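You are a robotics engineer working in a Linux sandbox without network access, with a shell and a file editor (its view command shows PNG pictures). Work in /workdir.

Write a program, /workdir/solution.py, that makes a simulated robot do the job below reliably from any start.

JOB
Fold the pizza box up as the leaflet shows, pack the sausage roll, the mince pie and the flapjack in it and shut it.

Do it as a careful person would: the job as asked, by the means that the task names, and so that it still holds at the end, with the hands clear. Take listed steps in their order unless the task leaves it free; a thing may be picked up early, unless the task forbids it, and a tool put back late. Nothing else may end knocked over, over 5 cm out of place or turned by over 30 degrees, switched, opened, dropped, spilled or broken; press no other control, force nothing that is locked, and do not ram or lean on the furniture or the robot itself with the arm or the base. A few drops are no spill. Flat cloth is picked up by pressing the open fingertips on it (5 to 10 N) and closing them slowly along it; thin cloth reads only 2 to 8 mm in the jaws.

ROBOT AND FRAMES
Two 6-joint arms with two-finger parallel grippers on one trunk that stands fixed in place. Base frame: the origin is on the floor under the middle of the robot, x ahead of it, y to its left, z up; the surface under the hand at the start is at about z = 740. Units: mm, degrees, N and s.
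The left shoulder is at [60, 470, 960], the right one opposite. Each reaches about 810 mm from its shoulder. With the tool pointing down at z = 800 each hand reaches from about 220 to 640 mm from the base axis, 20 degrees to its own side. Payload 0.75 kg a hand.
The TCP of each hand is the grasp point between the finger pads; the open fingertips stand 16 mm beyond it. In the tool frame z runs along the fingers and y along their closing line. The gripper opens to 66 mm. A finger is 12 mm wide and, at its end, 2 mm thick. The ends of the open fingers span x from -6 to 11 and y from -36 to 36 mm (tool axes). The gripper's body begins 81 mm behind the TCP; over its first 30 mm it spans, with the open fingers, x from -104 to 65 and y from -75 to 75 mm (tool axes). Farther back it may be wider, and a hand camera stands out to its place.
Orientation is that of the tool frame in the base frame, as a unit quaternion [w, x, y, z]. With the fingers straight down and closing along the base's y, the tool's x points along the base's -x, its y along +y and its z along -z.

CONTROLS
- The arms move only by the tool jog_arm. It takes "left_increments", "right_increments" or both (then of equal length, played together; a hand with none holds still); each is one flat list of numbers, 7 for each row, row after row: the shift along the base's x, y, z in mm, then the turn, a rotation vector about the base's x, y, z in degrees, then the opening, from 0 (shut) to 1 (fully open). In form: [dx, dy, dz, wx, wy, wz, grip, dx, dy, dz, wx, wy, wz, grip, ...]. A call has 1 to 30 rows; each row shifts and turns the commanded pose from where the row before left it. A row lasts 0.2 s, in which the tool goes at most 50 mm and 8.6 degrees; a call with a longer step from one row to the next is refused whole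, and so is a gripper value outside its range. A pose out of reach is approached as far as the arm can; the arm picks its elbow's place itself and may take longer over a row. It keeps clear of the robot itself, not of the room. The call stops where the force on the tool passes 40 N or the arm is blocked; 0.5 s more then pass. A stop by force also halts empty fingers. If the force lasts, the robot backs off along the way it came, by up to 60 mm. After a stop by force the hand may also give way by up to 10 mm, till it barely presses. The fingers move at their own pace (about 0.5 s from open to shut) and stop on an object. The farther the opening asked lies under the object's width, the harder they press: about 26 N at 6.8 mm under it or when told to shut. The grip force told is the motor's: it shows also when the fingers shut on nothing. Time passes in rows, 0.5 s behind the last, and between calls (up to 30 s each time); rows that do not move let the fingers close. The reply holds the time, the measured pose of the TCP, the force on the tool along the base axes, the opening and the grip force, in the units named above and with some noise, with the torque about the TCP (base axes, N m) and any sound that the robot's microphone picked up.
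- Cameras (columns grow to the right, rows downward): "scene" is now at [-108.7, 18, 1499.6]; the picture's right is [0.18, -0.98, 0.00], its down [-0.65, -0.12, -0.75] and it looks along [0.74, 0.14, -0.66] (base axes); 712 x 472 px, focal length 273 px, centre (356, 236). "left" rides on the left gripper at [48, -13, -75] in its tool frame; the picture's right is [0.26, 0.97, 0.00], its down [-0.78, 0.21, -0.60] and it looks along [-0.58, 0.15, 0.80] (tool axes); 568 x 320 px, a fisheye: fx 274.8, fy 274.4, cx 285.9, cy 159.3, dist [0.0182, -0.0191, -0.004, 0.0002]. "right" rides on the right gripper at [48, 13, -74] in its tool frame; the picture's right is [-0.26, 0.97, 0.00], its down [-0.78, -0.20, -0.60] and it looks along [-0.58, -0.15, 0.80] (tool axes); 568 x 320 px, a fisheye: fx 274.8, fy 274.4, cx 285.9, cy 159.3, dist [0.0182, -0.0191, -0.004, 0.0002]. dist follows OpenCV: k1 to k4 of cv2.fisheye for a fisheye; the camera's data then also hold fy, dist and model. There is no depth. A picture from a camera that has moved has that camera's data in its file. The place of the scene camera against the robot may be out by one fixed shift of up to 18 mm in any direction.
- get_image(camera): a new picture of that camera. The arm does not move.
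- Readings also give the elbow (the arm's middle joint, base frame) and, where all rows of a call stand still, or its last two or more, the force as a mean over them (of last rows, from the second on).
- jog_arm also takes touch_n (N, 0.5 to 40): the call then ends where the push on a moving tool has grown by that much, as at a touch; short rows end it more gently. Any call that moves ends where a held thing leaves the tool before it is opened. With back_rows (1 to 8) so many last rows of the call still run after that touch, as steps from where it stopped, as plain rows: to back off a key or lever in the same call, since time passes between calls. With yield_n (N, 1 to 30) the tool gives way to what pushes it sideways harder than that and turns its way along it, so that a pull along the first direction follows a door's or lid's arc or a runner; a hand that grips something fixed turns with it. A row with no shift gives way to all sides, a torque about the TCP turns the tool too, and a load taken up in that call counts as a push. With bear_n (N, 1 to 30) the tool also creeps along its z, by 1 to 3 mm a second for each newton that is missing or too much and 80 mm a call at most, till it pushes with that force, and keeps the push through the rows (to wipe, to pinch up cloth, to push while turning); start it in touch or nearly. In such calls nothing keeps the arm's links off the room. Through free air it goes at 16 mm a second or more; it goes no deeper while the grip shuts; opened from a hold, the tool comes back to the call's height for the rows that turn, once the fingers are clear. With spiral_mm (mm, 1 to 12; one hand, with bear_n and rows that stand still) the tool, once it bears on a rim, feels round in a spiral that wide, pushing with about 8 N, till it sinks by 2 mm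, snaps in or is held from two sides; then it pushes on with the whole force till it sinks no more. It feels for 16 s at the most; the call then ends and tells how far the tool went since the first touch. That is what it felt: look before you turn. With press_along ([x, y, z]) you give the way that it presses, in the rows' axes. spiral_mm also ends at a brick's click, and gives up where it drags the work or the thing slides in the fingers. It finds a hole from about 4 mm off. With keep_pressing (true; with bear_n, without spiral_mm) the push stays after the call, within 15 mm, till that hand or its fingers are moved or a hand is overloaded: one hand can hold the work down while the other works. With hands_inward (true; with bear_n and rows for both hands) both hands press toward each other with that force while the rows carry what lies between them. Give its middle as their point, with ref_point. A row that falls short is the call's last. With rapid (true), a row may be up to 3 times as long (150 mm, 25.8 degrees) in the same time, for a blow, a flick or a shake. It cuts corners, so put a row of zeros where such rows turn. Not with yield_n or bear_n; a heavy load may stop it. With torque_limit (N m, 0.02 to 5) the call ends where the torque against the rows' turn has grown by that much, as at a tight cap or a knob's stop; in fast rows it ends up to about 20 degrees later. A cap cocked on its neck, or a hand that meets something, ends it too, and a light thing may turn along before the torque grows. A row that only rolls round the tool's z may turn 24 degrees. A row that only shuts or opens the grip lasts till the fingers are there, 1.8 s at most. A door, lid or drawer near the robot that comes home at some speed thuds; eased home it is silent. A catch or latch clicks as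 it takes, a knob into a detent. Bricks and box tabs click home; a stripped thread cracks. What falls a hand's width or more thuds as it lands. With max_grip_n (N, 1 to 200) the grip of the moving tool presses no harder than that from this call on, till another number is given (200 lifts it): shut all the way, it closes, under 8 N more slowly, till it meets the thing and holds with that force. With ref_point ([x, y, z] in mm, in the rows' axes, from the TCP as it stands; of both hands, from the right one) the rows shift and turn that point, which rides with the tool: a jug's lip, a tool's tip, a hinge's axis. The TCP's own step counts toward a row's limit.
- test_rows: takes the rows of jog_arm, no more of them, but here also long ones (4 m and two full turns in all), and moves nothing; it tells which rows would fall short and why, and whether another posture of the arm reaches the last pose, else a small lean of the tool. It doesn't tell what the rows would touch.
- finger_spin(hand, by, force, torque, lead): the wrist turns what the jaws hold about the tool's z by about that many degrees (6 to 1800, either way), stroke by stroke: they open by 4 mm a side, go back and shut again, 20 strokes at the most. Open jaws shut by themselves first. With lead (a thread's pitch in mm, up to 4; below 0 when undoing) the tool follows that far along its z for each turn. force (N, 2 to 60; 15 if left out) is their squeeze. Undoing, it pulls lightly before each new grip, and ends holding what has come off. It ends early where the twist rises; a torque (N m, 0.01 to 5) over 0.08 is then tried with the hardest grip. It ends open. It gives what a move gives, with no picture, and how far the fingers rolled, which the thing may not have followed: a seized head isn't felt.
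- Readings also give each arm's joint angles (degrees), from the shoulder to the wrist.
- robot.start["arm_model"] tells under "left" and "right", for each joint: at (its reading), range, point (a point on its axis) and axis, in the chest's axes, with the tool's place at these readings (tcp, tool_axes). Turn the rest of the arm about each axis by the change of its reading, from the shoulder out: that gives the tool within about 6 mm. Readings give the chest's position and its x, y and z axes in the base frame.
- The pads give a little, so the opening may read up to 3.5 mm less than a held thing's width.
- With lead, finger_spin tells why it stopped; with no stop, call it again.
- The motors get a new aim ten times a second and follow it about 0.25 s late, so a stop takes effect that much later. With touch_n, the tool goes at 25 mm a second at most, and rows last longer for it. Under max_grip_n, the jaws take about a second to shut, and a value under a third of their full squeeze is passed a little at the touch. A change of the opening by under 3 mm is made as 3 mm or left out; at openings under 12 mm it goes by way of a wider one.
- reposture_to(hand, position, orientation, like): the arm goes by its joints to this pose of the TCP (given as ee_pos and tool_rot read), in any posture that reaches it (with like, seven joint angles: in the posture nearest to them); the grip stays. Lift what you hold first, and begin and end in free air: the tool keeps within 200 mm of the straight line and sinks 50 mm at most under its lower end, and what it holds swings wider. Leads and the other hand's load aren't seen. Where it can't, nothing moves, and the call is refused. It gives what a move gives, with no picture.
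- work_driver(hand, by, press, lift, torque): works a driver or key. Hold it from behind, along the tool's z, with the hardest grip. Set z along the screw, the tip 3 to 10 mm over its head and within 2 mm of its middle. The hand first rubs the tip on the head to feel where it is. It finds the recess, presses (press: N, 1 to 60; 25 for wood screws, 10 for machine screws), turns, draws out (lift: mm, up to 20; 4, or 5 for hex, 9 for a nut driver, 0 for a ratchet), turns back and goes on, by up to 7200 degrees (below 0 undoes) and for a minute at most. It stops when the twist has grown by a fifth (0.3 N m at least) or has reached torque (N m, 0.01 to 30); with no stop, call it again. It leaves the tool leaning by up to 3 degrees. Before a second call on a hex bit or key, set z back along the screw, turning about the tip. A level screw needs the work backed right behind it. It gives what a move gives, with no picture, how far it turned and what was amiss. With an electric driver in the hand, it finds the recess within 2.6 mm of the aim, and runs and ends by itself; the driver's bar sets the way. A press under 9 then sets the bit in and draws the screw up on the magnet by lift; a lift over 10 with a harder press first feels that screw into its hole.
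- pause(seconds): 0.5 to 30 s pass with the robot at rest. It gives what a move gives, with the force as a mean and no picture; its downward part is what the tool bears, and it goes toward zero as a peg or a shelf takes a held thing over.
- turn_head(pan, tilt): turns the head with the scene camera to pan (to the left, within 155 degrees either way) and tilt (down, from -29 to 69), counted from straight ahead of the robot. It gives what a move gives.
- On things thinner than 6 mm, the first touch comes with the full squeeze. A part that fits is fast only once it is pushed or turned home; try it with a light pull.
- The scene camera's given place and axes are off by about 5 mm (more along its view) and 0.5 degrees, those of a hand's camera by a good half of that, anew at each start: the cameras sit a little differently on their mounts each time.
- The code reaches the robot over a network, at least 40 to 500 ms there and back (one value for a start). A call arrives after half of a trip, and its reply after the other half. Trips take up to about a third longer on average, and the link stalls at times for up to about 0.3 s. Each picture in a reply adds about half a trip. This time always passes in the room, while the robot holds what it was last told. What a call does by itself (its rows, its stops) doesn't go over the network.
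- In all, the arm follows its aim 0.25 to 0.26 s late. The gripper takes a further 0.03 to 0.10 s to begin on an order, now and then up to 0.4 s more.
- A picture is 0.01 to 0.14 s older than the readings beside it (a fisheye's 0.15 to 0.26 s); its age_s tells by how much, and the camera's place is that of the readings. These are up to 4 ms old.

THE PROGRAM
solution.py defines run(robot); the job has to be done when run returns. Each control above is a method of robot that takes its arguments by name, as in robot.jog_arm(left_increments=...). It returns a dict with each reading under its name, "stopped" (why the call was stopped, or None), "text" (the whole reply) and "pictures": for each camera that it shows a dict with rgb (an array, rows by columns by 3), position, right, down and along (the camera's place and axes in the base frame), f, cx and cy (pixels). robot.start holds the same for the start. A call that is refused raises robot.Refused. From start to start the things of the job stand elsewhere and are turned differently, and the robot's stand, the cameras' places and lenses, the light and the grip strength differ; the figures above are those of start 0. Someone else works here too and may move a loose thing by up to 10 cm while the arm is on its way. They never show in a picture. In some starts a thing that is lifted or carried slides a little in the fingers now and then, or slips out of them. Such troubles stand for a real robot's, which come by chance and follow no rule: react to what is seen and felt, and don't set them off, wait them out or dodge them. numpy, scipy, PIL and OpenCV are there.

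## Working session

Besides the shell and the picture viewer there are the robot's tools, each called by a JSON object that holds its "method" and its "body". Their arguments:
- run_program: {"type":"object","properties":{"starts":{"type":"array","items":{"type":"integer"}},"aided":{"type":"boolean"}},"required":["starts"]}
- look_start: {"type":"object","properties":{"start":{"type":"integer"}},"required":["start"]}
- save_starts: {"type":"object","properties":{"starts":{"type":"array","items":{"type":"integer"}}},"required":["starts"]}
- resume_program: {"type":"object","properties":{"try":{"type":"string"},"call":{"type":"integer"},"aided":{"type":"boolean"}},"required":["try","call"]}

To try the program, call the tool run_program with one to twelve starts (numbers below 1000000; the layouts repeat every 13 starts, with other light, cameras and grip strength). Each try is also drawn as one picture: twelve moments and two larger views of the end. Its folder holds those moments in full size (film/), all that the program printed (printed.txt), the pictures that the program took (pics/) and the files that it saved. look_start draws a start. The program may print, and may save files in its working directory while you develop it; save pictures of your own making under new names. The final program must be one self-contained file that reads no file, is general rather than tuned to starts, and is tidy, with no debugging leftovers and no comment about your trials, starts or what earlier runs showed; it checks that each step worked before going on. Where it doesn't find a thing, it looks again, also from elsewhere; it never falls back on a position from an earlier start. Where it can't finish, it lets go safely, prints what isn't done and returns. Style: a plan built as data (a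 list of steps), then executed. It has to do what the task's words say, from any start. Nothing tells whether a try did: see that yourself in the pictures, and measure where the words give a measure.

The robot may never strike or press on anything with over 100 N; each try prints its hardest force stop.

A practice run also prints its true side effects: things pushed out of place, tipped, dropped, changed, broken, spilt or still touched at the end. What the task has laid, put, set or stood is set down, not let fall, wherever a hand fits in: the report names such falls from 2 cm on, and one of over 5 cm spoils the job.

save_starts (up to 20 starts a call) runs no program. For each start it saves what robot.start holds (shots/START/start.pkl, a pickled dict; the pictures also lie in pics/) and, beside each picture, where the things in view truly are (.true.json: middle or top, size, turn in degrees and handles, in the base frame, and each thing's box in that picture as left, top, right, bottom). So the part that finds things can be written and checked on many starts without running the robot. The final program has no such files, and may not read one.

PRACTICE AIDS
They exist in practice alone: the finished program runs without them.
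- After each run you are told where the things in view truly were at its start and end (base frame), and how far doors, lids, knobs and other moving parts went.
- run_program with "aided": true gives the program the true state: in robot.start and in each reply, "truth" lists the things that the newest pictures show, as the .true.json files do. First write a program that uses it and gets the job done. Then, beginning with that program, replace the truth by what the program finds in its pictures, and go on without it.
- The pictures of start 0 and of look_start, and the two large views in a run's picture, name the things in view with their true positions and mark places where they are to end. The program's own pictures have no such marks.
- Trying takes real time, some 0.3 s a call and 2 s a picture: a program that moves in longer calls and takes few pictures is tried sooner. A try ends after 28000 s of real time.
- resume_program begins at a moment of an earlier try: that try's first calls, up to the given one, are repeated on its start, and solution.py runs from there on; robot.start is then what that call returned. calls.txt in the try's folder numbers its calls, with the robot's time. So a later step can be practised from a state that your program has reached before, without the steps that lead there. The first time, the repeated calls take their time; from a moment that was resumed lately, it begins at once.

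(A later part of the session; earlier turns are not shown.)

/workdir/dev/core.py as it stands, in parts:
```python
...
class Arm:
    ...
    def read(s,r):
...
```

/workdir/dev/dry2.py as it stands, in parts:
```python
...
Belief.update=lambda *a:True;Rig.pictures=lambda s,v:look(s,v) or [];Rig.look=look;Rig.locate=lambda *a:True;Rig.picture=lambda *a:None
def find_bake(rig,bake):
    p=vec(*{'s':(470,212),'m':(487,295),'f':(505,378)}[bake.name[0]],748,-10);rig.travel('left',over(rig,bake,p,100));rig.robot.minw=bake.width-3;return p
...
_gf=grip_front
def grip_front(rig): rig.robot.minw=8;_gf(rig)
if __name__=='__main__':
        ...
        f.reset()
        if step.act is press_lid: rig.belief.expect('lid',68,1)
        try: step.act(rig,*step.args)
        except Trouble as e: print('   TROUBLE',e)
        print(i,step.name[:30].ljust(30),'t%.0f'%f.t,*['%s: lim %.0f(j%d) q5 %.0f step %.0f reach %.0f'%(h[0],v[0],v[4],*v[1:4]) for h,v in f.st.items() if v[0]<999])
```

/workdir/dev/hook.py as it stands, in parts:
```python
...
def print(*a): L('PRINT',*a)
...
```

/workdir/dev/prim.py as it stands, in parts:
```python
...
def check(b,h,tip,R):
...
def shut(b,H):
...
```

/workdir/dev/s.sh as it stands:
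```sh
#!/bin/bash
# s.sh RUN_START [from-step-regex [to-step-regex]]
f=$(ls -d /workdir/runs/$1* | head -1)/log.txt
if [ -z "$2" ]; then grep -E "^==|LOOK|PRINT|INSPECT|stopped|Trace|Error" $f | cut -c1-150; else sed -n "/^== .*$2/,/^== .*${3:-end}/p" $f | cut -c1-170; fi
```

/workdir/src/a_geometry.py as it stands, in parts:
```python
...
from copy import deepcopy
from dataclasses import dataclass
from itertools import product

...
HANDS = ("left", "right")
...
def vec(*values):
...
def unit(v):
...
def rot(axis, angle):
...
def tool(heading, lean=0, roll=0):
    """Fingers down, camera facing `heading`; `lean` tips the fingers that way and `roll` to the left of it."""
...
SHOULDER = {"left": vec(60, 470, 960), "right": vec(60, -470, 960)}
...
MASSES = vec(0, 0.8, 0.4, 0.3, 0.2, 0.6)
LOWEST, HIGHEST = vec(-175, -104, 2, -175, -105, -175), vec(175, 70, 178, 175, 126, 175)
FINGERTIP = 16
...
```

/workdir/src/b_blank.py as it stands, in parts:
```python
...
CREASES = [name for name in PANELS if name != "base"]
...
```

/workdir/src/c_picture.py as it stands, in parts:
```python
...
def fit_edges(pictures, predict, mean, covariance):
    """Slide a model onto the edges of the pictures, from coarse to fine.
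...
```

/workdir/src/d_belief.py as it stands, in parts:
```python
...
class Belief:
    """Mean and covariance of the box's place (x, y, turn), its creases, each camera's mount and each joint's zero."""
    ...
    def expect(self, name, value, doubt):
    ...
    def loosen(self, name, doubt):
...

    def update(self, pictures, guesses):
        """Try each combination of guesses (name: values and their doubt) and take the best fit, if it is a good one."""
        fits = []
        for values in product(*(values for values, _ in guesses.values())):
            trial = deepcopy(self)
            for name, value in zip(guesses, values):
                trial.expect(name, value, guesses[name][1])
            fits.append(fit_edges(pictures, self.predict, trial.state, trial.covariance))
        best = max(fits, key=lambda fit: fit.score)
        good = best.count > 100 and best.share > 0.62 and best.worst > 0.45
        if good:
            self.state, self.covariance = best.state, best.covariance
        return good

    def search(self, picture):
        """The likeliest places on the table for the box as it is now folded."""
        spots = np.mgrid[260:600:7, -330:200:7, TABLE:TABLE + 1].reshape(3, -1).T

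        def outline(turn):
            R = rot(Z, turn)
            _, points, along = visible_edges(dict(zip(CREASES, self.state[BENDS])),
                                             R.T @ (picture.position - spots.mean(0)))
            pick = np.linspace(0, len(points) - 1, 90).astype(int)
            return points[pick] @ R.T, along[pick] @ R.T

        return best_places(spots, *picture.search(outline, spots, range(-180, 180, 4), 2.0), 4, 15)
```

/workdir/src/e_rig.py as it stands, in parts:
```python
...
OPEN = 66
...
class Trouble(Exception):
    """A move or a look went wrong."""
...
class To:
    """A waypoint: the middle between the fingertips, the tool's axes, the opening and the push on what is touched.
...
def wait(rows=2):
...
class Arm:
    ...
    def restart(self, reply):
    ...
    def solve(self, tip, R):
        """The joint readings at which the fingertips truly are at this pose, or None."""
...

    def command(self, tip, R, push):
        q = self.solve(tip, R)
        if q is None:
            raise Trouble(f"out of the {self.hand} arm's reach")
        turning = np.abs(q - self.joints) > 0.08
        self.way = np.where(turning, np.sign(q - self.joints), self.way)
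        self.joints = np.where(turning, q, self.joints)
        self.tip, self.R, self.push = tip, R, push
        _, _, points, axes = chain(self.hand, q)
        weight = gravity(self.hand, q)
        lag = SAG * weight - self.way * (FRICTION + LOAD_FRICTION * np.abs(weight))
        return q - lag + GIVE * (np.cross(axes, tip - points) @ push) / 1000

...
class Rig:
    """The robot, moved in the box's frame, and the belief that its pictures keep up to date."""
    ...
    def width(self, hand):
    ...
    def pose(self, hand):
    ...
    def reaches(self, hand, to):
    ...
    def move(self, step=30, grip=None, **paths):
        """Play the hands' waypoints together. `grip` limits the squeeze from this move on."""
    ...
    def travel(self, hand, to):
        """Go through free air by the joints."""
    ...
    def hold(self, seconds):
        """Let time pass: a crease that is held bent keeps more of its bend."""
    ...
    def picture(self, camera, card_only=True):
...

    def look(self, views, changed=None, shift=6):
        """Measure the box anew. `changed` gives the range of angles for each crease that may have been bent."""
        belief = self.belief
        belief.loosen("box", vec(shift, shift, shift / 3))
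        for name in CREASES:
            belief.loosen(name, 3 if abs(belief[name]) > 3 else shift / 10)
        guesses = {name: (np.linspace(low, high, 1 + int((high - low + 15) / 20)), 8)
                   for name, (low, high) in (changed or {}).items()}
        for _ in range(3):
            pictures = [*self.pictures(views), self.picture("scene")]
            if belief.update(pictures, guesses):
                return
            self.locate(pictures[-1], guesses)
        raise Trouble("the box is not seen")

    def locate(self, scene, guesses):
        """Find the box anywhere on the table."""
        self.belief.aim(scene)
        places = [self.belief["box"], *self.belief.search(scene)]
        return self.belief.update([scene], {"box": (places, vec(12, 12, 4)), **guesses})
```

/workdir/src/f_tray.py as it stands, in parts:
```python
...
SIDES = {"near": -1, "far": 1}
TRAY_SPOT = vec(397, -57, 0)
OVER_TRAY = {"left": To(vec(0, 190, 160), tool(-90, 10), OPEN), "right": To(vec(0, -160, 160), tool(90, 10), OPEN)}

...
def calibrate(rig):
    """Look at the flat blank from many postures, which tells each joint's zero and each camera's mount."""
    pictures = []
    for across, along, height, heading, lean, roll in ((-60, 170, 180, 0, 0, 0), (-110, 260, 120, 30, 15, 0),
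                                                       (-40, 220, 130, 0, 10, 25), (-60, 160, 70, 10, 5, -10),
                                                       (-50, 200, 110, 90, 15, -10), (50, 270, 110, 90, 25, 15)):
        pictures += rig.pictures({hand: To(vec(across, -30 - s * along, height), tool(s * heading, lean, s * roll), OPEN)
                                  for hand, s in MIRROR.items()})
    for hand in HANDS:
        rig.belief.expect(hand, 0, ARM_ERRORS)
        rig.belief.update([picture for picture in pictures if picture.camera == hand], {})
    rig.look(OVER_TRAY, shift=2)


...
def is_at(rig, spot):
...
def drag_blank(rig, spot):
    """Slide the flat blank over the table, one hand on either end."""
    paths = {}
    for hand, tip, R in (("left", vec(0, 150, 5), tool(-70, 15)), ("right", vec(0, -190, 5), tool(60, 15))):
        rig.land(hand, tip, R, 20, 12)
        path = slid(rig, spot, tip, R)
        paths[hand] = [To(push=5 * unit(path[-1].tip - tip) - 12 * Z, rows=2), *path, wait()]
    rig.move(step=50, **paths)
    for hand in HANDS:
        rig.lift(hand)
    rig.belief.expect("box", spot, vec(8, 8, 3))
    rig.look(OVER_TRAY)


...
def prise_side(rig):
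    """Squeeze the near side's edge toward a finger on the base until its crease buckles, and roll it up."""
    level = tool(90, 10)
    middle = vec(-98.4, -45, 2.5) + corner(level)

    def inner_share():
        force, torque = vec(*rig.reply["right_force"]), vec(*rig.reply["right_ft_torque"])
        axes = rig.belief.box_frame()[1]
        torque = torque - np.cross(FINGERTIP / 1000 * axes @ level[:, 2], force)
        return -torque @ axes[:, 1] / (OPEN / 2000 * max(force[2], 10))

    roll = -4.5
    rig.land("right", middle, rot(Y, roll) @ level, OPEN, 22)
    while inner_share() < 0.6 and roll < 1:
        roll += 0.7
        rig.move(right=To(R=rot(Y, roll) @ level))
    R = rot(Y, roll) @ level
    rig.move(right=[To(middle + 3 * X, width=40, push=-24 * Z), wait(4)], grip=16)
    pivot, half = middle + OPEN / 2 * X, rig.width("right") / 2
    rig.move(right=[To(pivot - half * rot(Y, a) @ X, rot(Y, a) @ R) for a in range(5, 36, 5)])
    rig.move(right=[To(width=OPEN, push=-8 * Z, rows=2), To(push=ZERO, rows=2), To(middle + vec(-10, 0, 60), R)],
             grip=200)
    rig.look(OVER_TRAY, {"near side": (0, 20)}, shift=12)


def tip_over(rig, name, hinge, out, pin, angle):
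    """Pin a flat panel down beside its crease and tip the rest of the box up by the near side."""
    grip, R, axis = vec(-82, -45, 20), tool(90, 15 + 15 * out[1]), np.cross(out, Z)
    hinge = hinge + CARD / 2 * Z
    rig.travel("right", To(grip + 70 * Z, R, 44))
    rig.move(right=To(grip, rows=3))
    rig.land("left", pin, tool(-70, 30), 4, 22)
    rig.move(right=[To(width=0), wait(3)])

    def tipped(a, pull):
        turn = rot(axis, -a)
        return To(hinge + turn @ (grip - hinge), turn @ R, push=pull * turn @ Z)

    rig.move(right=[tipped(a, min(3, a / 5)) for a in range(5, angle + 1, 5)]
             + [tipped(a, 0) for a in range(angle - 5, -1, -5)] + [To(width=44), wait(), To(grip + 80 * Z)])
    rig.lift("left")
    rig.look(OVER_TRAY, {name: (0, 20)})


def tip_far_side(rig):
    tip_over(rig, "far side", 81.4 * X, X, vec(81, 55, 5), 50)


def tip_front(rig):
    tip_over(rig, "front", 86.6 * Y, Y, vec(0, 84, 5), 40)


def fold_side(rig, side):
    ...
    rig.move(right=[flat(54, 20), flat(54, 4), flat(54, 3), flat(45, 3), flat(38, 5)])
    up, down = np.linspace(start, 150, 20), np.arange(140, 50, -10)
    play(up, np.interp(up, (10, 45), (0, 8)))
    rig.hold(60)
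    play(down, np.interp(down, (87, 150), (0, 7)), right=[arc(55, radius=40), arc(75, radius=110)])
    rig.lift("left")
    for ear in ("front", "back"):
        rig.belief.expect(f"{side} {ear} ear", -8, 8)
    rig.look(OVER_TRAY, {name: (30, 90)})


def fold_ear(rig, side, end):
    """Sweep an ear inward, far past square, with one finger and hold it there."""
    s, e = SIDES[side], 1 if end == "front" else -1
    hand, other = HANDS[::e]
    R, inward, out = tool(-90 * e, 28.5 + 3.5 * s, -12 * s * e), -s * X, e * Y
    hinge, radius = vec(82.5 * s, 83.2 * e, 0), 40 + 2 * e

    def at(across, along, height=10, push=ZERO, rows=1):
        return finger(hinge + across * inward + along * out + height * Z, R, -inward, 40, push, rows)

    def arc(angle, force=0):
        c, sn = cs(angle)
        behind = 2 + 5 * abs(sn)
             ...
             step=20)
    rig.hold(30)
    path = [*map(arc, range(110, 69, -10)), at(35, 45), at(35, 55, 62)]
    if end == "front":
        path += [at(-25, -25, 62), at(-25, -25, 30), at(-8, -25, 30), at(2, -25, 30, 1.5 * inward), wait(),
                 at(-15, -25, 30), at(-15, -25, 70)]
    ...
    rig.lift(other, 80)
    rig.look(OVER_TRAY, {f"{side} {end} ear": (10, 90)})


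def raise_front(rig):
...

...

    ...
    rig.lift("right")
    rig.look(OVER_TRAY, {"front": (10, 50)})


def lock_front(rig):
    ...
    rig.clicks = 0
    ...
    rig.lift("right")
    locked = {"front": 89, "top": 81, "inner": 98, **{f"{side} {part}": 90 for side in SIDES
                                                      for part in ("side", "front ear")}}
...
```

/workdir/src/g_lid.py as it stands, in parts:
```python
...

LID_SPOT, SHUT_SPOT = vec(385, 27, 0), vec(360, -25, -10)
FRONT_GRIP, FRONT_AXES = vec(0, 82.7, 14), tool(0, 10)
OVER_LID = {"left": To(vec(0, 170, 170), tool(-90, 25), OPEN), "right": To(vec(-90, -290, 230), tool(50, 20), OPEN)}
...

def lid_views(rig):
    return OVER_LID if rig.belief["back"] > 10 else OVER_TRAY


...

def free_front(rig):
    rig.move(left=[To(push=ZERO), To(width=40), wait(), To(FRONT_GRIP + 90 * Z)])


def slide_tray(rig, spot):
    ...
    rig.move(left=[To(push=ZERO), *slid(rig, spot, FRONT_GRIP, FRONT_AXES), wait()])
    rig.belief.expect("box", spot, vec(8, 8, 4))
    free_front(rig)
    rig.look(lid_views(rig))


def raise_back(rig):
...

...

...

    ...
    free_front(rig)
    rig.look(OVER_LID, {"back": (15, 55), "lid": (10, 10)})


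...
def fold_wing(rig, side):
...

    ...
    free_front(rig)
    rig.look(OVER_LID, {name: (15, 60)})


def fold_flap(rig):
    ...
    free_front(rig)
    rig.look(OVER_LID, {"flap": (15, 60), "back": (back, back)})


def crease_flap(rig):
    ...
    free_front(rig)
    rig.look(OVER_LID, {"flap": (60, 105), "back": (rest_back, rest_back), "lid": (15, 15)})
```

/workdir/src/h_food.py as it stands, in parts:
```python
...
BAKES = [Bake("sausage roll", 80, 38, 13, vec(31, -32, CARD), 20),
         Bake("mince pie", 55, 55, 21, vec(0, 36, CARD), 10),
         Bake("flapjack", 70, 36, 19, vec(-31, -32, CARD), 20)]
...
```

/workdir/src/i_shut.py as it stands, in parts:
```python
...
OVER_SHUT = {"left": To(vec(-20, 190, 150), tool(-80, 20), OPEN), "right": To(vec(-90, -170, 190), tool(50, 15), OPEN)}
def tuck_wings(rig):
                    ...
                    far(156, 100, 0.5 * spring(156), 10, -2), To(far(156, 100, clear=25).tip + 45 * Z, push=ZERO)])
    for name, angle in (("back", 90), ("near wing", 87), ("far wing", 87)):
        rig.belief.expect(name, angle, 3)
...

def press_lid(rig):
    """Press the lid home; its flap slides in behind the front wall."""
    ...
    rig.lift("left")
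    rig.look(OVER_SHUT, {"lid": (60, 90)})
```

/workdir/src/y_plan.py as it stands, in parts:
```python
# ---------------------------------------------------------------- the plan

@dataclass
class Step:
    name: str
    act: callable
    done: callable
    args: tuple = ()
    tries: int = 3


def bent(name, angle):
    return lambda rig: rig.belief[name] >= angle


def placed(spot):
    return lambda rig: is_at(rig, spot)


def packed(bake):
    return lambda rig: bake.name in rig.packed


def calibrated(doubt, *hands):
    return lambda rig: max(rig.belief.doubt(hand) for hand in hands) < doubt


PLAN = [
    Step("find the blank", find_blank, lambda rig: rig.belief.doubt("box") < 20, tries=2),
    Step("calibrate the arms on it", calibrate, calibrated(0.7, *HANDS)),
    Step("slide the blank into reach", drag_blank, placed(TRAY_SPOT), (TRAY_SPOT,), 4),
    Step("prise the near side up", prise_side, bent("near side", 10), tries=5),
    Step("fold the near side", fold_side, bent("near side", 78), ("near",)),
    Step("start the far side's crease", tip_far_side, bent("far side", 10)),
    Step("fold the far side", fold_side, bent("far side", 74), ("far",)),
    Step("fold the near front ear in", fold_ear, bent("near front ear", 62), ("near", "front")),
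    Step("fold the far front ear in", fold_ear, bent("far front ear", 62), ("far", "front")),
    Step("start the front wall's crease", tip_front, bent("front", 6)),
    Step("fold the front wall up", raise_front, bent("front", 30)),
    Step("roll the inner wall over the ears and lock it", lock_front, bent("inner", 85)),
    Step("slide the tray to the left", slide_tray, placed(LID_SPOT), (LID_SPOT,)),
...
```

```bash
cd /workdir; dev/s.sh 059_start4 "near side up" | grep -v "^#[0-9]* held $"; echo; dev/s.sh 059_start6 "slide" | head -75
```

```text
== #58 prise the near side up t=67.0
#60 land<prise_sid r (-100,-44,4) e(-2,1,0) F(1,-0,24) w65.4  
#61 prise_sid<counted r (-100,-44,4) e(-2,1,-0) F(-1,-2,21) w65.4  
#62 prise_sid<counted r (-100,-44,3) e(-1,1,-1) F(-1,-1,19) w65.7  
#63 prise_sid<counted r (-100,-44,3) e(-2,1,-1) F(-2,-4,20) w66.0  
#64 prise_sid<counted r (-96,-45,3) e(-1,-0,-1) F(-3,-3,23) w56.4  
#65 prise_sid<counted r (-94,-45,18) e(-6,-0,-2) F(-10,-8,27) w45.3  ns=39
#66 prise_sid<counted r (-109,-43,64) e(-1,2,0) F(5,9,-5) w65.7 b(13,2,-0,0) ns=15
#72 LOOK look<prise_sid ok 81%/73%/929 [408. -55.  -1.] d [-10.7   1.7  -0.4] ns=13/~15
== #72 fold the near side t=83.5
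#75 land<press_bas l (19,52,9) e(-1,-3,3) F(-8,8,27) w20.1  
#77 fold_side<counted r (-88,-46,17) e(-0,-1,1) F(-3,-6,2) w65.7  
#78 play<fold_side r (-23,-46,32) e(2,-1,4) F(-8,-8,18) w66.0 b(3,-2,1,0) ns=139 nfe=-6 nbe=-6
#78 play<fold_side l (20,52,9) e(-0,-3,3) F(-1,2,22) w20.1 b(3,-2,1,0) 
#79 held ns=144 nfe=-23 nbe=-23
#81 play<fold_side r (-81,-45,118) e(-0,0,1) F(2,1,-6) w65.7 b(4,-2,1,0) ns=86 nfe=-11 nbe=-11
#81 play<fold_side l (21,51,9) e(1,-4,3) F(-4,6,25) w20.1 b(4,-2,1,0) 
#89 LOOK look<fold_side ok 81%/77%/954 [412. -57.   1.] d [-10.    1.9  -0.2] ns=83/~86
== #89 start the far side's crease t=170.0
#92 tip_over<tip_far_s r (-83,-43,21) e(-1,2,1) F(0,1,3) w43.8  
#95 land<tip_over l (81,52,7) e(0,-3,2) F(-7,5,24) w4.2  
#96 tip_over<tip_far_s r (-79,-44,20) e(3,1,0) F(1,0,1) w1.8  
#97 tip_over<tip_far_s r (-81,-45,100) e(1,0,-0) F(0,-0,-5) w43.8  fs=10
#98 lift<tip_over fs=12
#106 LOOK look<tip_over ok 81%/74%/909 [412. -58.   1.] d [-10.2   1.4  -0.1] fs=13/~12
== #106 fold the far side t=196.0
#109 land<press_bas l (-20,53,9) e(-0,-2,3) F(-6,7,24) w20.1  
#111 fold_side<counted r (95,-47,22) e(7,-2,5) F(20,10,-4) w66.0  fs=20
#112 play<fold_side r (30,-47,36) e(5,-2,8) F(11,3,7) w65.7 b(-2,-4,-2,0) fs=136
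#112 play<fold_side l (-20,51,9) e(-0,-4,3) F(-8,6,25) w20.4 b(-2,-4,-2,0) 
#113 held ffe=-4 fbe=-4
#115 play<fold_side r (81,-45,119) e(1,-0,1) F(2,1,-4) w65.7 b(-1,-4,-2,0) fs=81 ffe=-1 fbe=-1
#115 play<fold_side l (-20,51,9) e(0,-4,3) F(-0,2,23) w20.4 b(-1,-4,-2,0) 
#123 LOOK look<fold_side ok 82%/80%/1111 [410. -61.  -1.] d [-10.1   1.3  -0.2] fs=83/~81
== #123 fold the near front ear in t=283.3
#126 land<press_bas r (-1,-43,8) e(-1,2,2) F(-4,-5,24) w19.8  
#129 fold_ear<counted l (-36,55,15) e(-9,-6,1) F(-5,7,3) w39.9  ns=75 nfe=162
#131 fold_ear<counted l (-79,57,74) e(-1,-1,0) F(1,-2,-6) w39.9  ns=87 nfe=97
#140 LOOK look<fold_ear ok 82%/81%/1159 [411. -60.  -1.] d [-9.9  1.3 -0.3] nfe=99/97
== #140 fold the far front ear in t=342.6
#143 land<press_bas r (1,-43,8) e(1,2,2) F(-6,-6,25) w19.8  
#146 fold_ear<counted l (31,62,17) e(4,1,2) F(-11,10,4) w39.9  fs=75 ffe=134
#147 held ffe=138
#147 fold_ear<counted l (31,60,15) e(-56,2,-35) F(-3,1,1) w39.9  
PRINT fold the far front ear in: out of the left arm's reach
#148 let_go l (34,55,141) e(3,-5,11) F(2,-0,-5) w60.3  fs=67 ffe=84
#149 let_go r (-7,-52,114) e(-9,-9,-16) F(1,0,-6) w39.9 b(-4,-1,0,0) 
#152 land<press_bas r (1,-44,8) e(1,1,2) F(-4,-4,25) w20.1 b(-4,-1,0,0) 
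#155 fold_ear<counted l (28,60,16) e(1,-1,2) F(-11,10,3) w40.2 b(-4,-1,0,0) ffe=130
#156 held ffe=134
#156 fold_ear<counted l (29,59,16) e(-59,1,-34) F(-2,2,2) w40.2 b(-4,0,0,0) 
PRINT fold the far front ear in: out of the left arm's reach
#157 let_go l (34,54,141) e(5,-5,11) F(1,0,-5) w60.3 b(-4,0,0,0) ffe=84
#158 let_go r (-6,-52,113) e(-8,-9,-17) F(-0,0,-6) w40.2 b(-8,-3,0,0) 
#161 land<press_bas r (1,-45,8) e(1,-0,2) F(-6,-5,23) w20.1 b(-7,-2,0,0) 
#164 fold_ear<counted l (28,60,16) e(1,-1,2) F(-10,8,4) w39.6 b(-7,-2,0,0) ffe=131
#165 held ffe=134
#165 fold_ear<counted l (28,59,15) e(-60,1,-35) F(-2,2,2) w39.6 b(-7,-2,0,0) 
PRINT fold the far front ear in: out of the left arm's reach
#166 let_go l (33,54,142) e(5,-5,12) F(1,-2,-6) w59.1 b(-7,-1,0,0) ffe=86
#167 let_go r (-5,-53,114) e(-8,-9,-16) F(2,2,-5) w40.5 b(-12,-4,1,0) 
#168 let_go l (39,49,193) e(6,-5,30) F(2,-2,-4) w66.0 b(-12,-4,1,0) 
#169 let_go r (1,-48,154) e(6,5,19) F(-1,1,-7) w60.9 b(-12,-4,1,0) 
PRINT Not done: fold the far front ear in; start the front wall's crease; fold the front wall up; roll the inner wall over the ears and lock it; slide the tray to the lef
== #169 end t=490.5 ns=86 fs=66 nfe=97 ffe=86 nbe=-11

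== #41 slide the blank into reach t=44.4
#44 land<drag_blan l (-2,149,6) e(-2,-1,1) F(-1,1,17) w20.1  
#47 land<drag_blan r (1,-193,4) e(1,-3,-1) F(1,1,14) w20.1  
#48 drag_blan<counted l (-31,146,6) e(-6,0,1) F(4,-1,4) w20.1 b(-49,-13,-10,0) 
#48 drag_blan<counted r (-107,-185,5) e(-2,-1,-0) F(10,1,4) w20.4 b(-49,-13,-10,0) 
#58 LOOK look<drag_blan ok 81%/74%/968 [407. -56.   4.] d [2.8 1.8 0.4] 
#61 land<drag_blan l (-1,149,6) e(-1,-1,1) F(2,-2,18) w20.1  
#64 land<drag_blan r (1,-191,5) e(1,-1,-0) F(4,1,12) w20.1  
#65 drag_blan<counted l (2,148,6) e(-0,-2,1) F(-8,5,14) w20.1 b(-6,-2,-3,0) 
#65 drag_blan<counted r (-28,-191,4) e(-4,-1,-1) F(11,1,3) w20.7 b(-6,-2,-3,0) 
#75 LOOK look<drag_blan ok 80%/77%/965 [400. -57.   1.] d [2.2 1.6 0.2] 
== #75 prise the near side up t=91.7
#77 land<prise_sid r (-101,-46,1) e(-2,-1,-2) F(4,3,18) w65.4  
#78 prise_sid<counted r (-101,-46,1) e(-2,-1,-3) F(-2,-1,19) w65.4  
#79 prise_sid<counted r (-100,-46,1) e(-2,-1,-3) F(-1,-1,18) w65.4  
#80 prise_sid<counted r (-101,-47,1) e(-2,-2,-3) F(-3,-6,22) w66.0  
#81 prise_sid<counted r (-98,-48,1) e(-3,-3,-3) F(-5,-6,22) w57.9  
#82 prise_sid<counted r (-95,-47,14) e(-6,-2,-6) F(-5,-2,18) w43.2  ns=20
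#83 prise_sid<counted r (-110,-44,64) e(-1,1,0) F(6,7,-3) w66.0 b(10,3,0,0) ns=15
#89 LOOK look<prise_sid ok 83%/76%/930 [410. -54.   1.] d [2.4 1.8 0. ] ns=12/~15
== #89 fold the near side t=108.1
#92 land<press_bas l (20,52,10) e(-0,-3,4) F(-6,6,25) w20.1  
#94 fold_side<counted r (-92,-46,16) e(-4,-1,-1) F(-6,-7,2) w66.0  
#95 play<fold_side r (-25,-46,31) e(0,-1,2) F(-11,-9,15) w66.0 b(4,-3,1,0) ns=139 nfe=-7 nbe=-7
#95 play<fold_side l (21,51,10) e(1,-4,4) F(1,-1,22) w20.1 b(4,-3,1,0) 
#96 held ns=144 nfe=-22 nbe=-22
#97 held 
#98 play<fold_side r (-81,-44,118) e(-1,1,0) F(-0,-0,-5) w66.0 b(5,-3,2,0) ns=86 nfe=-10 nbe=-10
#98 play<fold_side l (21,52,10) e(1,-3,4) F(1,0,22) w20.1 b(5,-3,2,0) 
#106 LOOK look<fold_side ok 81%/73%/990 [415. -56.   3.] d [3.1 1.8 0.3] ns=83/~86
== #106 start the far side's crease t=194.8
#109 tip_over<tip_far_s r (-80,-42,21) e(2,3,1) F(2,1,3) w44.1  
#112 land<tip_over l (81,52,9) e(0,-3,4) F(-2,2,24) w3.9  
#113 tip_over<tip_far_s r (-81,-43,19) e(1,2,-1) F(2,2,6) w2.1  ns=91
#113 tip_over<tip_far_s r (-81,-43,19) e(-60,2,-111) F(2,2,6) w2.1  
PRINT start the far side's crease: out of the right arm's reach
#114 let_go l (69,68,101) e(-12,15,-29) F(1,-1,-5) w23.7  
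#115 let_go r (-80,-43,132) e(1,-0,2) F(-0,-1,-5) w21.9  ns=86
#118 tip_over<tip_far_s r (-81,-45,20) e(1,-0,-0) F(1,1,4) w43.8  
#121 land<tip_over l (83,54,8) e(2,-1,3) F(-0,0,26) w4.2  
#122 tip_over<tip_far_s r (-81,-45,18) e(1,-0,-2) F(1,0,4) w2.1  ns=89
#122 tip_over<tip_far_s r (-81,-45,18) e(-60,-0,-112) F(1,0,4) w2.1  
PRINT start the far side's crease: out of the right arm's reach
#123 let_go l (70,67,100) e(-13,13,-30) F(2,-2,-5) w24.0  
#124 let_go r (-81,-44,133) e(1,1,3) F(-1,0,-6) w22.5  ns=86
#127 tip_over<tip_far_s r (-80,-47,19) e(2,-2,-1) F(1,1,3) w43.5  
#130 land<tip_over l (80,54,8) e(-1,-1,3) F(-6,7,29) w4.2  
#131 tip_over<tip_far_s r (-81,-47,17) e(1,-2,-3) F(-2,-2,5) w2.1  ns=90
#131 tip_over<tip_far_s r (-81,-47,17) e(-60,-2,-113) F(-2,-2,5) w2.1  
PRINT start the far side's crease: out of the right arm's reach
#132 let_go l (68,65,102) e(-12,12,-28) F(1,-3,-5) w24.0  
#133 let_go r (-81,-45,133) e(1,2,3) F(-1,-1,-5) w21.9  ns=86
#134 let_go l (73,60,162) e(6,-6,32) F(1,-3,-5) w43.8  
#135 let_go r (-73,-38,172) e(7,6,17) F(-0,0,-5) w41.7  
PRINT Not done: start the far side's crease; fold the far side; fold the near front ear in; fold the far front ear in; start the front wall's crease; fold the front wall 
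== #135 end t=245.6 ns=86 nfe=-10 nbe=-10
```

```bash
cd /workdir; dev/s.sh 059_start0 "far side's" | head -42;  dev/s.sh 059_start2 "near side up" "far side's"; python dev/dry2.py
```

```text
== #108 start the far side's crease t=227.1
#111 tip_over<tip_far_s r (-81,-43,21) e(1,2,1) F(2,-0,4) w44.1  
#114 land<tip_over l (82,51,8) e(1,-4,3) F(3,-2,24) w4.2  
#115 tip_over<tip_far_s r (-81,-44,19) e(1,1,-1) F(1,1,4) w2.1  
#116 tip_over<tip_far_s r (-81,-45,97) e(1,0,-3) F(1,1,-6) w44.3 b(1,1,0,5) fs=8
#117 lift<tip_over fs=13
#125 LOOK look<tip_over ok 81%/80%/962 [424. -55.  -0.] d [-6.1 -0.1 -0.1] fs=12/~13
== #125 fold the far side t=258.3
#128 land<press_bas l (-22,52,9) e(-2,-3,3) F(-5,6,25) w20.2  
#129 fold_side<counted r (103,-47,80) e(-1,-2,48) F(-15,-9,1) w65.9  
PRINT fold the far side: out of the right arm's reach
#130 let_go l (-26,62,108) e(-4,9,-22) F(1,-1,-5) w40.1 b(-4,4,1,0) 
#131 let_go r (112,-44,170) e(6,2,40) F(-20,-10,8) w65.9 b(-4,4,1,0) 
  #132 stopped (right hand): the force on the tool passed its limit at 40 N (the readings are from after the stop); the commanded pose is now the measured one
PRINT fold the far side: stopped (right hand): the force on the tool passed its limit at 40 N (the readings are from after the stop); the commanded pose is now the measur
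#133 let_go l (-22,59,143) e(3,-3,13) F(1,-2,-5) w60.3 b(-4,4,1,0) 
#133 let_go r (107,-47,156) e(0,0,0) F(-3,-1,-2) w65.9 b(-4,4,1,0) 
PRINT The right hand did not get clear: out of the right arm's reach
#136 land<press_bas l (-16,53,9) e(4,-2,3) F(-7,8,26) w20.4  
#137 fold_side<counted r (102,-45,74) e(-2,-0,42) F(9,4,-1) w65.9  
PRINT fold the far side: out of the right arm's reach
#138 let_go l (-23,67,107) e(-7,14,-23) F(1,-0,-5) w40.7 b(-9,7,1,0) 
#139 let_go r (102,-44,163) e(3,3,33) F(-5,-3,5) w65.9 b(-9,7,1,0) 
#140 let_go l (-19,60,154) e(4,-6,24) F(2,-0,-5) w60.3 b(-9,7,1,0) 
#140 let_go r (100,-45,138) e(0,0,0) F(2,2,-4) w65.9 b(-9,7,1,0) 
PRINT The right hand did not get clear: out of the right arm's reach
PRINT Not done: fold the far side; fold the near front ear in; fold the far front ear in; start the front wall's crease; fold the front wall up; roll the inner wall over 
== #140 end t=291.7 ns=87 fs=13 nfe=-13 nbe=-13
== #75 prise the near side up t=93.3
#77 land<prise_sid r (-101,-45,2) e(-2,0,-1) F(1,1,22) w65.4  
#78 prise_sid<counted r (-101,-45,2) e(-2,-0,-2) F(-2,-3,20) w65.5  
#79 prise_sid<counted r (-101,-46,1) e(-2,-1,-3) F(-2,-1,19) w65.4  
#80 prise_sid<counted r (-101,-47,1) e(-3,-2,-2) F(-5,-4,19) w65.8  
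#81 prise_sid<counted r (-97,-47,1) e(-1,-2,-2) F(-5,-5,25) w54.9  
#82 prise_sid<counted r (-87,-46,13) e(1,-1,-6) F(-3,-3,20) w37.5  ns=11
#83 prise_sid<counted r (-107,-43,63) e(1,2,-0) F(5,7,-4) w65.9 b(6,3,-0,0) 
#89 LOOK look<prise_sid ok 80%/79%/945 [405. -58.   2.] d [-7.1 -0.3 -0.3] ns=8/~11
#91 land<prise_sid r (-102,-46,2) e(-3,-1,-2) F(0,-2,21) w65.2  
#92 prise_sid<counted r (-101,-46,1) e(-3,-1,-2) F(-3,-1,19) w65.2  
#93 prise_sid<counted r (-101,-46,1) e(-3,-1,-2) F(-2,-0,20) w65.2  
#94 prise_sid<counted r (-101,-47,1) e(-3,-2,-3) F(-4,-3,21) w65.7  
#95 prise_sid<counted r (-97,-47,1) e(-1,-2,-3) F(-3,-3,21) w53.2  
#96 prise_sid<counted r (-94,-47,15) e(-6,-2,-4) F(-12,-10,25) w44.7  ns=49
#97 prise_sid<counted r (-109,-44,65) e(-1,1,1) F(5,7,-4) w65.9 b(10,4,-0,0) ns=20
#103 LOOK look<prise_sid ok 78%/75%/939 [415. -54.   2.] d [-6.6 -0.1 -0.1] ns=16/~20
== #103 fold the near side t=127.6
#106 land<press_bas l (20,54,9) e(0,-1,3) F(-4,3,21) w20.2  
#108 fold_side<counted r (-89,-45,16) e(-1,-0,-1) F(-4,-5,3) w65.9  
#109 play<fold_side r (-24,-46,31) e(1,-1,2) F(-9,-6,13) w65.9 b(3,-2,2,0) ns=137 nfe=-4 nbe=-4
#109 play<fold_side l (20,52,9) e(0,-3,3) F(-4,6,24) w19.7 b(3,-2,2,0) 
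#110 held ns=141 nfe=-14 nbe=-14
#111 held 
#112 play<fold_side r (-81,-44,118) e(-1,1,1) F(1,-0,-5) w65.9 b(5,-3,2,0) ns=84 nfe=-0 nbe=-0
#112 play<fold_side l (22,52,8) e(2,-3,2) F(-2,4,25) w19.7 b(5,-3,2,0) 
#120 LOOK look<fold_side ok 81%/80%/989 [420. -57.   4.] d [-6.5 -0.7 -0.1] ns=79/~84
== #120 start the far side's crease t=214.7
0 find the blank                 t5 l: lim 42(j3) q5 73 step 0 reach 282 r: lim 42(j3) q5 73 step 0 reach 282
1 calibrate the arms on it       t33 l: lim 29(j2) q5 27 step 0 reach 522 r: lim 26(j2) q5 36 step 0 reach 547
2 slide the blank into reach     t54 l: lim 30(j2) q5 32 step 5 reach 479 r: lim 34(j2) q5 22 step 5 reach 431
3 prise the near side up         t68 l: lim 50(j2) q5 64 step 0 reach 479 r: lim 19(j2) q5 29 step 7 reach 507
4 fold the near side             t155 l: lim 21(j2) q5 24 step 6 reach 479 r: lim 40(j2) q5 14 step 6 reach 431
5 start the far side's crease    t174 l: lim 14(j2) q5 33 step 5 reach 537 r: lim 13(j2) q5 32 step 12 reach 582
6 fold the far side              t261 l: lim 25(j2) q5 19 step 8 reach 479 r: lim 9(j2) q5 60 step 4 reach 576
7 fold the near front ear in     t313 l: lim 30(j2) q5 9 step 6 reach 479 r: lim 32(j2) q5 23 step 7 reach 431
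8 fold the far front ear in      t365 l: lim 7(j2) q5 50 step 12 reach 585 r: lim 32(j2) q5 23 step 7 reach 431
9 start the front wall's crease  t384 l: lim 26(j2) q5 19 step 5 reach 479 r: lim 32(j2) q5 23 step 22 reach 527
10 fold the front wall up         t402 l: lim 32(j2) q5 24 step 7 reach 517 r: lim 31(j2) q5 23 step 7 reach 431
11 roll the inner wall over the e t426 l: lim 18(j2) q5 20 step 9 reach 546 r: lim 31(j2) q5 23 step 7 reach 431
12 slide the tray to the left     t441 l: lim 19(j2) q5 44 step 4 reach 545 r: lim 50(j2) q5 62 step 0 reach 471
13 fold the near back ear in      t490 l: lim 20(j2) q5 50 step 5 reach 527 r: lim 34(j2) q5 6 step 12 reach 471
14 fold the far back ear in       t539 l: lim 27(j2) q5 41 step 5 reach 482 r: lim 18(j2) q5 48 step 4 reach 527
15 fold the back wall up          t592 l: lim 31(j2) q5 29 step 6 reach 474 r: lim 38(j2) q5 22 step 9 reach 549
16 fold the far wing in           t614 l: lim 31(j2) q5 44 step 5 reach 474 r: lim 18(j6) q5 50 step 5 reach 544
17 fold the near wing in          t637 l: lim 31(j2) q5 44 step 5 reach 474 r: lim 35(j6) q5 28 step 6 reach 394
18 fold the flap in               t658 l: lim 31(j2) q5 44 step 5 reach 474 r: lim 15(j5) q5 45 step 7 reach 565
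19 crease the flap past square    t713 l: lim 31(j2) q5 44 step 5 reach 474 r: lim 44(j2) q5 35 step 10 reach 509
20 pack the sausage roll          t729 l: lim 18(j2) q5 26 step 10 reach 545
21 pack the mince pie             t744 l: lim 27(j2) q5 35 step 6 reach 504
22 pack the flapjack              t760 l: lim 25(j2) q5 18 step 8 reach 507
23 slide the box back             t775 l: lim 28(j2) q5 44 step 5 reach 505 r: lim 40(j3) q5 58 step 0 reach 334
24 lower the lid with its wings i t805 l: lim 8(j6) q5 26 step 12 reach 522 r: lim 21(j6) q5 51 step 7 reach 541
25 press the lid shut             t817 l: lim 29(j2) q5 47 step 5 reach 537 r: lim 56(j3) q5 51 step 0 reach 343
```

```bash
cd /workdir; cat > dev/ed.py <<'E'
def sub(p,a,b,n=1):
    p='/workdir/src/'+p if '/' not in p else p
    s=open(p).read();assert s.count(a)==n,(p,a,s.count(a));open(p,'w').write(s.replace(a,b))
def between(p,a,b,new):
    p='/workdir/src/'+p if '/' not in p else p
    s=open(p).read();i=s.index(a);j=len(s) if b is None else s.index(b,i);open(p,'w').write(s[:i]+new+s[j:])
E
python - <<'E'
exec(open('/workdir/dev/ed.py').read())
sub('a_geometry.py','from dataclasses import dataclass\n','from dataclasses import dataclass, field\n')
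sub('a_geometry.py','vec(175, 70, 178, 175, 126, 175)','vec(175, 66, 178, 175, 124, 175)')
between('d_belief.py','    def update(self','    def search(self','''    def update(self, pictures, guesses):
        """Take the best fit to the pictures, if it is a good one.

        `guesses` gives, by name, values to start from (the likeliest first) and their doubt; they are tried in turn.
        """
        def fit(chosen):
            trial = deepcopy(self)
            for name, value in chosen.items():
                trial.expect(name, value, guesses[name][1])
            return fit_edges(pictures, self.predict, trial.state, trial.covariance), chosen

        best, chosen = fit({name: values[0] for name, (values, _) in guesses.items()})
        for name, (values, _) in guesses.items():
            for value in values[1:]:
                other = fit({**chosen, name: value})
                if other[0].score > best.score + 0.5:
                    best, chosen = other
        good = best.count > 100 and best.share > 0.62 and best.worst > 0.45
        if good:
            self.state, self.covariance = best.state, best.covariance
        return good

''')
between('e_rig.py','    def command(self','        turning = np.abs','''    def command(self, tip, R, push):
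        """The joint angles to ask for. Near the end of its reach the tool leans away from the shoulder."""
        axis = unit(np.cross(R[:, 2], tip - SHOULDER[self.hand]))
        solutions = (self.solve(tip, rot(axis, lean) @ R) for lean in range(25))
        q = next((q for q in solutions if q is not None), None)
        if q is None:
            raise Trouble(f"out of the {self.hand} arm's reach")
''')
between('e_rig.py','    def look(self','    def locate(self','''    def look(self, views, bent=None):
        """Measure the box anew. `bent` gives the angle that each crease just worked on may have reached."""
        belief = self.belief
        belief.loosen("box", vec(6, 6, 2))
        for name in CREASES:
            belief.loosen(name, 3 if abs(belief[name]) > 3 else 0.6)
        guesses = {name: (np.linspace(most, belief[name], 1 + int((abs(most - belief[name]) + 12) / 20)), 8)
                   for name, most in (bent or {}).items()}
        for _ in range(3):
            pictures = [*self.pictures(views), self.picture("scene")]
            if belief.update(pictures, guesses):
                return
            self.locate(pictures[-1], guesses)
        raise Trouble("the box is not seen")

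''')
f='f_tray.py'
sub(f,'TRAY_SPOT = vec(397, -57, 0)\n','')
sub(f,'rig.look(OVER_TRAY, shift=2)\n','')
sub(f,'''picture.camera == hand], {})
    
''','''picture.camera == hand], {})
''') if False else None
sub(f,'(("left", vec(0, 150, 5), tool(-70, 15)), ("right", vec(0, -190, 5), tool(60, 15)))','(("left", vec(0, 45, 5), tool(-70, 20)), ("right", vec(0, -240, 5), tool(60, 15)))')
sub(f,'''    rig.belief.expect("box", spot, vec(8, 8, 3))
    rig.look(OVER_TRAY)
''','')
sub(f,'''    rig.look(OVER_TRAY, {"near side": (0, 20)}, shift=12)
''','''    rig.belief.loosen("box", vec(10, 4, 0))
''')
sub(f,'''    rig.look(OVER_TRAY, {name: (0, 20)})
''','')
sub(f,'def tip_over(rig, name, hinge','def tip_over(rig, hinge')
sub(f,'tip_over(rig, "far side", ','tip_over(rig, ');sub(f,'tip_over(rig, "front", ','tip_over(rig, ')
sub(f,'''    rig.look(OVER_TRAY, {name: (30, 90)})
''','')
sub(f,'''    rig.look(OVER_TRAY, {f"{side} {end} ear": (10, 90)})
''','')
sub(f,'''    rig.look(OVER_TRAY, {"front": (10, 50)})
''','')
between(f,'    locked = {"front"',None,'')
f='g_lid.py'
sub(f,'LID_SPOT, SHUT_SPOT = vec(385, 27, 0), vec(360, -25, -10)\n','')
between(f,'def lid_views','def grip_front','')
sub(f,'''    rig.belief.expect("box", spot, vec(8, 8, 4))
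    free_front(rig)
    rig.look(lid_views(rig))
''','''    free_front(rig)
''')
sub(f,'''    rig.look(OVER_LID, {"back": (15, 55), "lid": (10, 10)})
''','')
sub(f,'''    rig.look(OVER_LID, {name: (15, 60)})
''','')
sub(f,'''    rig.look(OVER_LID, {"flap": (15, 60), "back": (back, back)})
''','')
sub(f,'''    rig.look(OVER_LID, {"flap": (60, 105), "back": (rest_back, rest_back), "lid": (15, 15)})
''','')
f='i_shut.py'
between(f,'    for name, angle in (("back", 90)','def press_lid','\n\n')
sub(f,'''    rig.look(OVER_SHUT, {"lid": (60, 90)})
''','')
open('/workdir/src/y_plan.py','w').write('''# ---------------------------------------------------------------- the plan

@dataclass
class Step:
    """`act(rig, *args)` is done with the box at `spot` (x, y, turn), and the outcome is seen from `views`.

    `bends` gives, for each crease that the step works on, the least angle that will do and the usual one.
    `check` tells whatever else has to hold.
    """
    name: str
    act: callable
    args: tuple = ()
    spot: tuple = None
    views: dict = None
    bends: dict = field(default_factory=dict)
    check: callable = lambda rig: True
    tries: int = 4

    def done(self, rig):
        return self.check(rig) and all(rig.belief[name] >= least for name, (least, _) in self.bends.items())


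def packed(bake):
    return lambda rig: bake.name in rig.packed


def known(doubt, *names):
    return lambda rig: max(map(rig.belief.doubt, names)) < doubt


PRISE_SPOT, SIDE_SPOT, TRAY_SPOT = (388, -58, 0), (400, -55, 0), (380, -55, 0)
LID_SPOT, SHUT_SPOT = (385, 27, 0), (360, -25, -10)
LOCKED = {"front": (83, 89), "top": (65, 81), "inner": (80, 98),
          **{f"{side} {part}": (0, 90) for side in SIDES for part in ("side", "front ear")}}
TUCKED = {"back": (80, 90), "lid": (55, 68), "near wing": (0, 87), "far wing": (0, 87)}

PLAN = [
    Step("find the blank", find_blank, check=known(20, "box"), tries=2),
    Step("calibrate the arms on it", calibrate, views=OVER_TRAY, check=known(0.7, *HANDS)),
    Step("prise the near side up", prise_side, (), PRISE_SPOT, OVER_TRAY, {"near side": (9, 15)}, tries=6),
    Step("fold the near side", fold_side, ("near",), SIDE_SPOT, OVER_TRAY, {"near side": (75, 85)}),
    Step("start the far side's crease", tip_far_side, (), TRAY_SPOT, OVER_TRAY, {"far side": (9, 13)}),
    Step("fold the far side", fold_side, ("far",), TRAY_SPOT, OVER_TRAY, {"far side": (74, 82)}),
    *(Step(f"fold the {side} front ear in", fold_ear, (side, "front"), TRAY_SPOT, OVER_TRAY,
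           {f"{side} front ear": (65, 88), f"{side} side": (0, 82)}) for side in SIDES),
    Step("start the front wall's crease", tip_front, (), TRAY_SPOT, OVER_TRAY, {"front": (6, 10)}),
    Step("fold the front wall up", raise_front, (), TRAY_SPOT, OVER_TRAY, {"front": (30, 45)}),
    Step("roll the inner wall over the ears and lock it", lock_front, (), TRAY_SPOT, OVER_TRAY, LOCKED),
    *(Step(f"fold the {side} back ear in", fold_ear, (side, "back"), LID_SPOT, OVER_TRAY,
           {f"{side} back ear": (70, 90)}) for side in SIDES),
    Step("fold the back wall up", raise_back, (), LID_SPOT, OVER_LID, {"back": (32, 44), "lid": (0, 13)}),
    *(Step(f"fold the {side} wing in", fold_wing, (side,), LID_SPOT, OVER_LID, {f"{side} wing": (48, 56)})
      for side in ("far", "near")),
    Step("fold the flap in", fold_flap, (), LID_SPOT, OVER_LID, {"flap": (45, 57), "back": (0, 44)}),
    Step("crease the flap past square", crease_flap, (), LID_SPOT, OVER_LID, {"flap": (95, 104), "back": (0, 44)}),
    *(Step(f"pack the {bake.name}", pack, (bake,), LID_SPOT, OVER_LID, check=packed(bake)) for bake in BAKES),
    Step("lower the lid with its wings inside", tuck_wings, (), SHUT_SPOT, OVER_LID, TUCKED),
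    Step("press the lid shut", press_lid, (), None, OVER_SHUT, {"lid": (86, 90)}),
]


def let_go(rig):
    """Open the fingers and take both hands straight up."""
    for hand, arm in rig.arms.items():
        tip, R = rig.pose(hand)
        arm.restart(rig.reply)
        try:
            rig.move(**{hand: [To(width=min(OPEN, rig.width(hand) + 20), rows=3), wait(),
                               To(tip + max(20, 130 - tip[2]) * Z)]}, grip=200)
        except Trouble as trouble:
            print(f"The {hand} hand did not get clear: {trouble}")


def bring(rig, spot):
    """Slide the box to a spot unless it is there."""
    for _ in range(4):
        if spot is None or is_at(rig, spot):
            return
        (slide_tray if rig.belief["inner"] > 80 else drag_blank)(rig, spot)
        rig.belief.expect("box", spot, vec(8, 8, 3))
        rig.look(OVER_LID if rig.belief["back"] > 10 else OVER_TRAY)


def carry_out(rig, step):
    """Try a step until it is seen to be done."""
    def look():
        if step.views:
            rig.look(step.views, {name: usual for name, (_, usual) in step.bends.items()})

    for _ in range(step.tries):
        if step.done(rig):
            return True
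        for part in (lambda: (bring(rig, step.spot), step.act(rig, *step.args)), look):
            try:
                part()
            except Trouble as trouble:
                print(f"{step.name}: {trouble}")
                let_go(rig)
    return step.done(rig)


def run(robot):
    rig = Rig(robot)
    for number, step in enumerate(PLAN):
        if not carry_out(rig, step):
            let_go(rig)
            print("Not done:", "; ".join(step.name for step in PLAN[number:]))
            return
    print("Done: the box is folded, packed and shut.")
''')
s=open('/workdir/src/f_tray.py').read().replace('\n    \n','\n').replace('{})\n\n\n\n','{})\n\n\n');open('/workdir/src/f_tray.py','w').write(s)
between('/workdir/dev/dry2.py','def look(','def find_bake','''def look(s,views,bent=None):
    for h,to in views.items():
        if s.reaches(h,to): s.travel(h,to)
        else: print('   view unreachable',h,to.tip)
    for n,v in (bent or {}).items(): s.belief.expect(n,v,1)
Belief.update=lambda *a:True;Rig.pictures=lambda s,v:look(s,v) or [];Rig.look=look;Rig.locate=lambda *a:True;Rig.picture=lambda *a:None
''')
sub('/workdir/dev/dry2.py','''        if step.act is press_lid: rig.belief.expect('lid',68,1)
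        try: step.act(rig,*step.args)
''','''        try: bring(rig,step.spot);step.act(rig,*step.args);step.views and rig.look(step.views,{n:v[1] for n,v in step.bends.items()})
''')
E
sed -n '/^def calibrate/,/^def is_at/p' src/f_tray.py; python dev/dry2.py
```

```text
def calibrate(rig):
    """Look at the flat blank from many postures, which tells each joint's zero and each camera's mount."""
    pictures = []
    for across, along, height, heading, lean, roll in ((-60, 170, 180, 0, 0, 0), (-110, 260, 120, 30, 15, 0),
                                                       (-40, 220, 130, 0, 10, 25), (-60, 160, 70, 10, 5, -10),
                                                       (-50, 200, 110, 90, 15, -10), (50, 270, 110, 90, 25, 15)):
        pictures += rig.pictures({hand: To(vec(across, -30 - s * along, height), tool(s * heading, lean, s * roll), OPEN)
                                  for hand, s in MIRROR.items()})
    for hand in HANDS:
        rig.belief.expect(hand, 0, ARM_ERRORS)
        rig.belief.update([picture for picture in pictures if picture.camera == hand], {})

def offset(rig, spot):
    """How far the box is from a spot: shift in its own frame, and turn."""
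    x, y, turn = spot - rig.belief["box"]
    return rig.belief.box_frame()[1].T @ vec(x, y, 0), wrap(turn)


def is_at(rig, spot):
0 find the blank                 t5 l: lim 42(j3) q5 73 step 0 reach 282 r: lim 42(j3) q5 73 step 0 reach 282
1 calibrate the arms on it       t33 l: lim 25(j2) q5 27 step 0 reach 522 r: lim 22(j2) q5 36 step 0 reach 547
2 prise the near side up         t68 l: lim 14(j2) q5 37 step 3 reach 532 r: lim 16(j2) q5 20 step 7 reach 500
3 fold the near side             t176 l: lim 16(j2) q5 24 step 6 reach 523 r: lim 36(j2) q5 14 step 6 reach 435
4 start the far side's crease    t217 l: lim 13(j2) q5 30 step 5 reach 524 r: lim 13(j2) q5 19 step 10 reach 570
5 fold the far side              t304 l: lim 23(j2) q5 17 step 9 reach 466 r: lim 8(j2) q5 59 step 4 reach 563
6 fold the near front ear in     t355 l: lim 27(j2) q5 7 step 6 reach 466 r: lim 30(j2) q5 22 step 8 reach 419
7 fold the far front ear in      t407 l: lim 7(j2) q5 47 step 10 reach 571 r: lim 30(j2) q5 22 step 8 reach 419
8 start the front wall's crease  t426 l: lim 24(j2) q5 17 step 5 reach 466 r: lim 29(j2) q5 22 step 24 reach 521
9 fold the front wall up         t444 l: lim 30(j2) q5 22 step 7 reach 506 r: lim 28(j2) q5 21 step 8 reach 419
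10 roll the inner wall over the e t468 l: lim 16(j2) q5 17 step 10 reach 535 r: lim 28(j2) q5 21 step 8 reach 419
11 fold the near back ear in      t533 l: lim 16(j2) q5 44 step 6 reach 536 r: lim 30(j2) q5 6 step 12 reach 471
12 fold the far back ear in       t582 l: lim 23(j2) q5 41 step 5 reach 482 r: lim 14(j2) q5 48 step 4 reach 527
13 fold the back wall up          t635 l: lim 27(j2) q5 29 step 6 reach 474 r: lim 34(j2) q5 22 step 9 reach 549
14 fold the far wing in           t657 l: lim 27(j2) q5 44 step 5 reach 474 r: lim 18(j6) q5 50 step 5 reach 544
15 fold the near wing in          t680 l: lim 27(j2) q5 44 step 5 reach 474 r: lim 35(j6) q5 28 step 6 reach 394
16 fold the flap in               t700 l: lim 27(j2) q5 44 step 5 reach 474 r: lim 13(j5) q5 45 step 7 reach 565
17 crease the flap past square    t755 l: lim 27(j2) q5 44 step 5 reach 474 r: lim 40(j2) q5 35 step 10 reach 509
18 pack the sausage roll          t776 l: lim 14(j2) q5 26 step 10 reach 545 r: lim 51(j3) q5 53 step 0 reach 322
19 pack the mince pie             t795 l: lim 23(j2) q5 35 step 6 reach 504 r: lim 51(j3) q5 53 step 0 reach 322
20 pack the flapjack              t815 l: lim 21(j2) q5 18 step 8 reach 507 r: lim 51(j3) q5 53 step 0 reach 322
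21 lower the lid with its wings i t860 l: lim 8(j6) q5 26 step 12 reach 522 r: lim 18(j2) q5 58 step 7 reach 541
22 press the lid shut             t872 l: lim 25(j2) q5 47 step 5 reach 537 r: lim 57(j3) q5 51 step 0 reach 347
```

```bash
cd /workdir; python - <<'E'
exec(open('/workdir/dev/ed.py').read())
sub('f_tray.py','{})\n\ndef offset','{})\n\n\ndef offset')
sub('f_tray.py','push=5 * unit(path','push=7 * unit(path')
sub('f_tray.py','28.5 + 3.5 * s','25 + 7 * s')
E
python dev/dry2.py | sed -n '7,13p'; python dev/build.py 0 None
```

```text
6 fold the near front ear in     t355 l: lim 26(j2) q5 16 step 5 reach 473 r: lim 30(j2) q5 22 step 8 reach 419
7 fold the far front ear in      t407 l: lim 7(j2) q5 47 step 10 reach 571 r: lim 30(j2) q5 22 step 8 reach 419
8 start the front wall's crease  t426 l: lim 24(j2) q5 17 step 5 reach 466 r: lim 29(j2) q5 22 step 24 reach 521
9 fold the front wall up         t444 l: lim 30(j2) q5 22 step 7 reach 506 r: lim 28(j2) q5 21 step 8 reach 419
10 roll the inner wall over the e t468 l: lim 16(j2) q5 17 step 10 reach 535 r: lim 28(j2) q5 21 step 8 reach 419
11 fold the near back ear in      t533 l: lim 16(j2) q5 44 step 6 reach 536 r: lim 29(j2) q5 14 step 4 reach 471
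12 fold the far back ear in       t582 l: lim 23(j2) q5 41 step 5 reach 482 r: lim 14(j2) q5 48 step 4 reach 527
```

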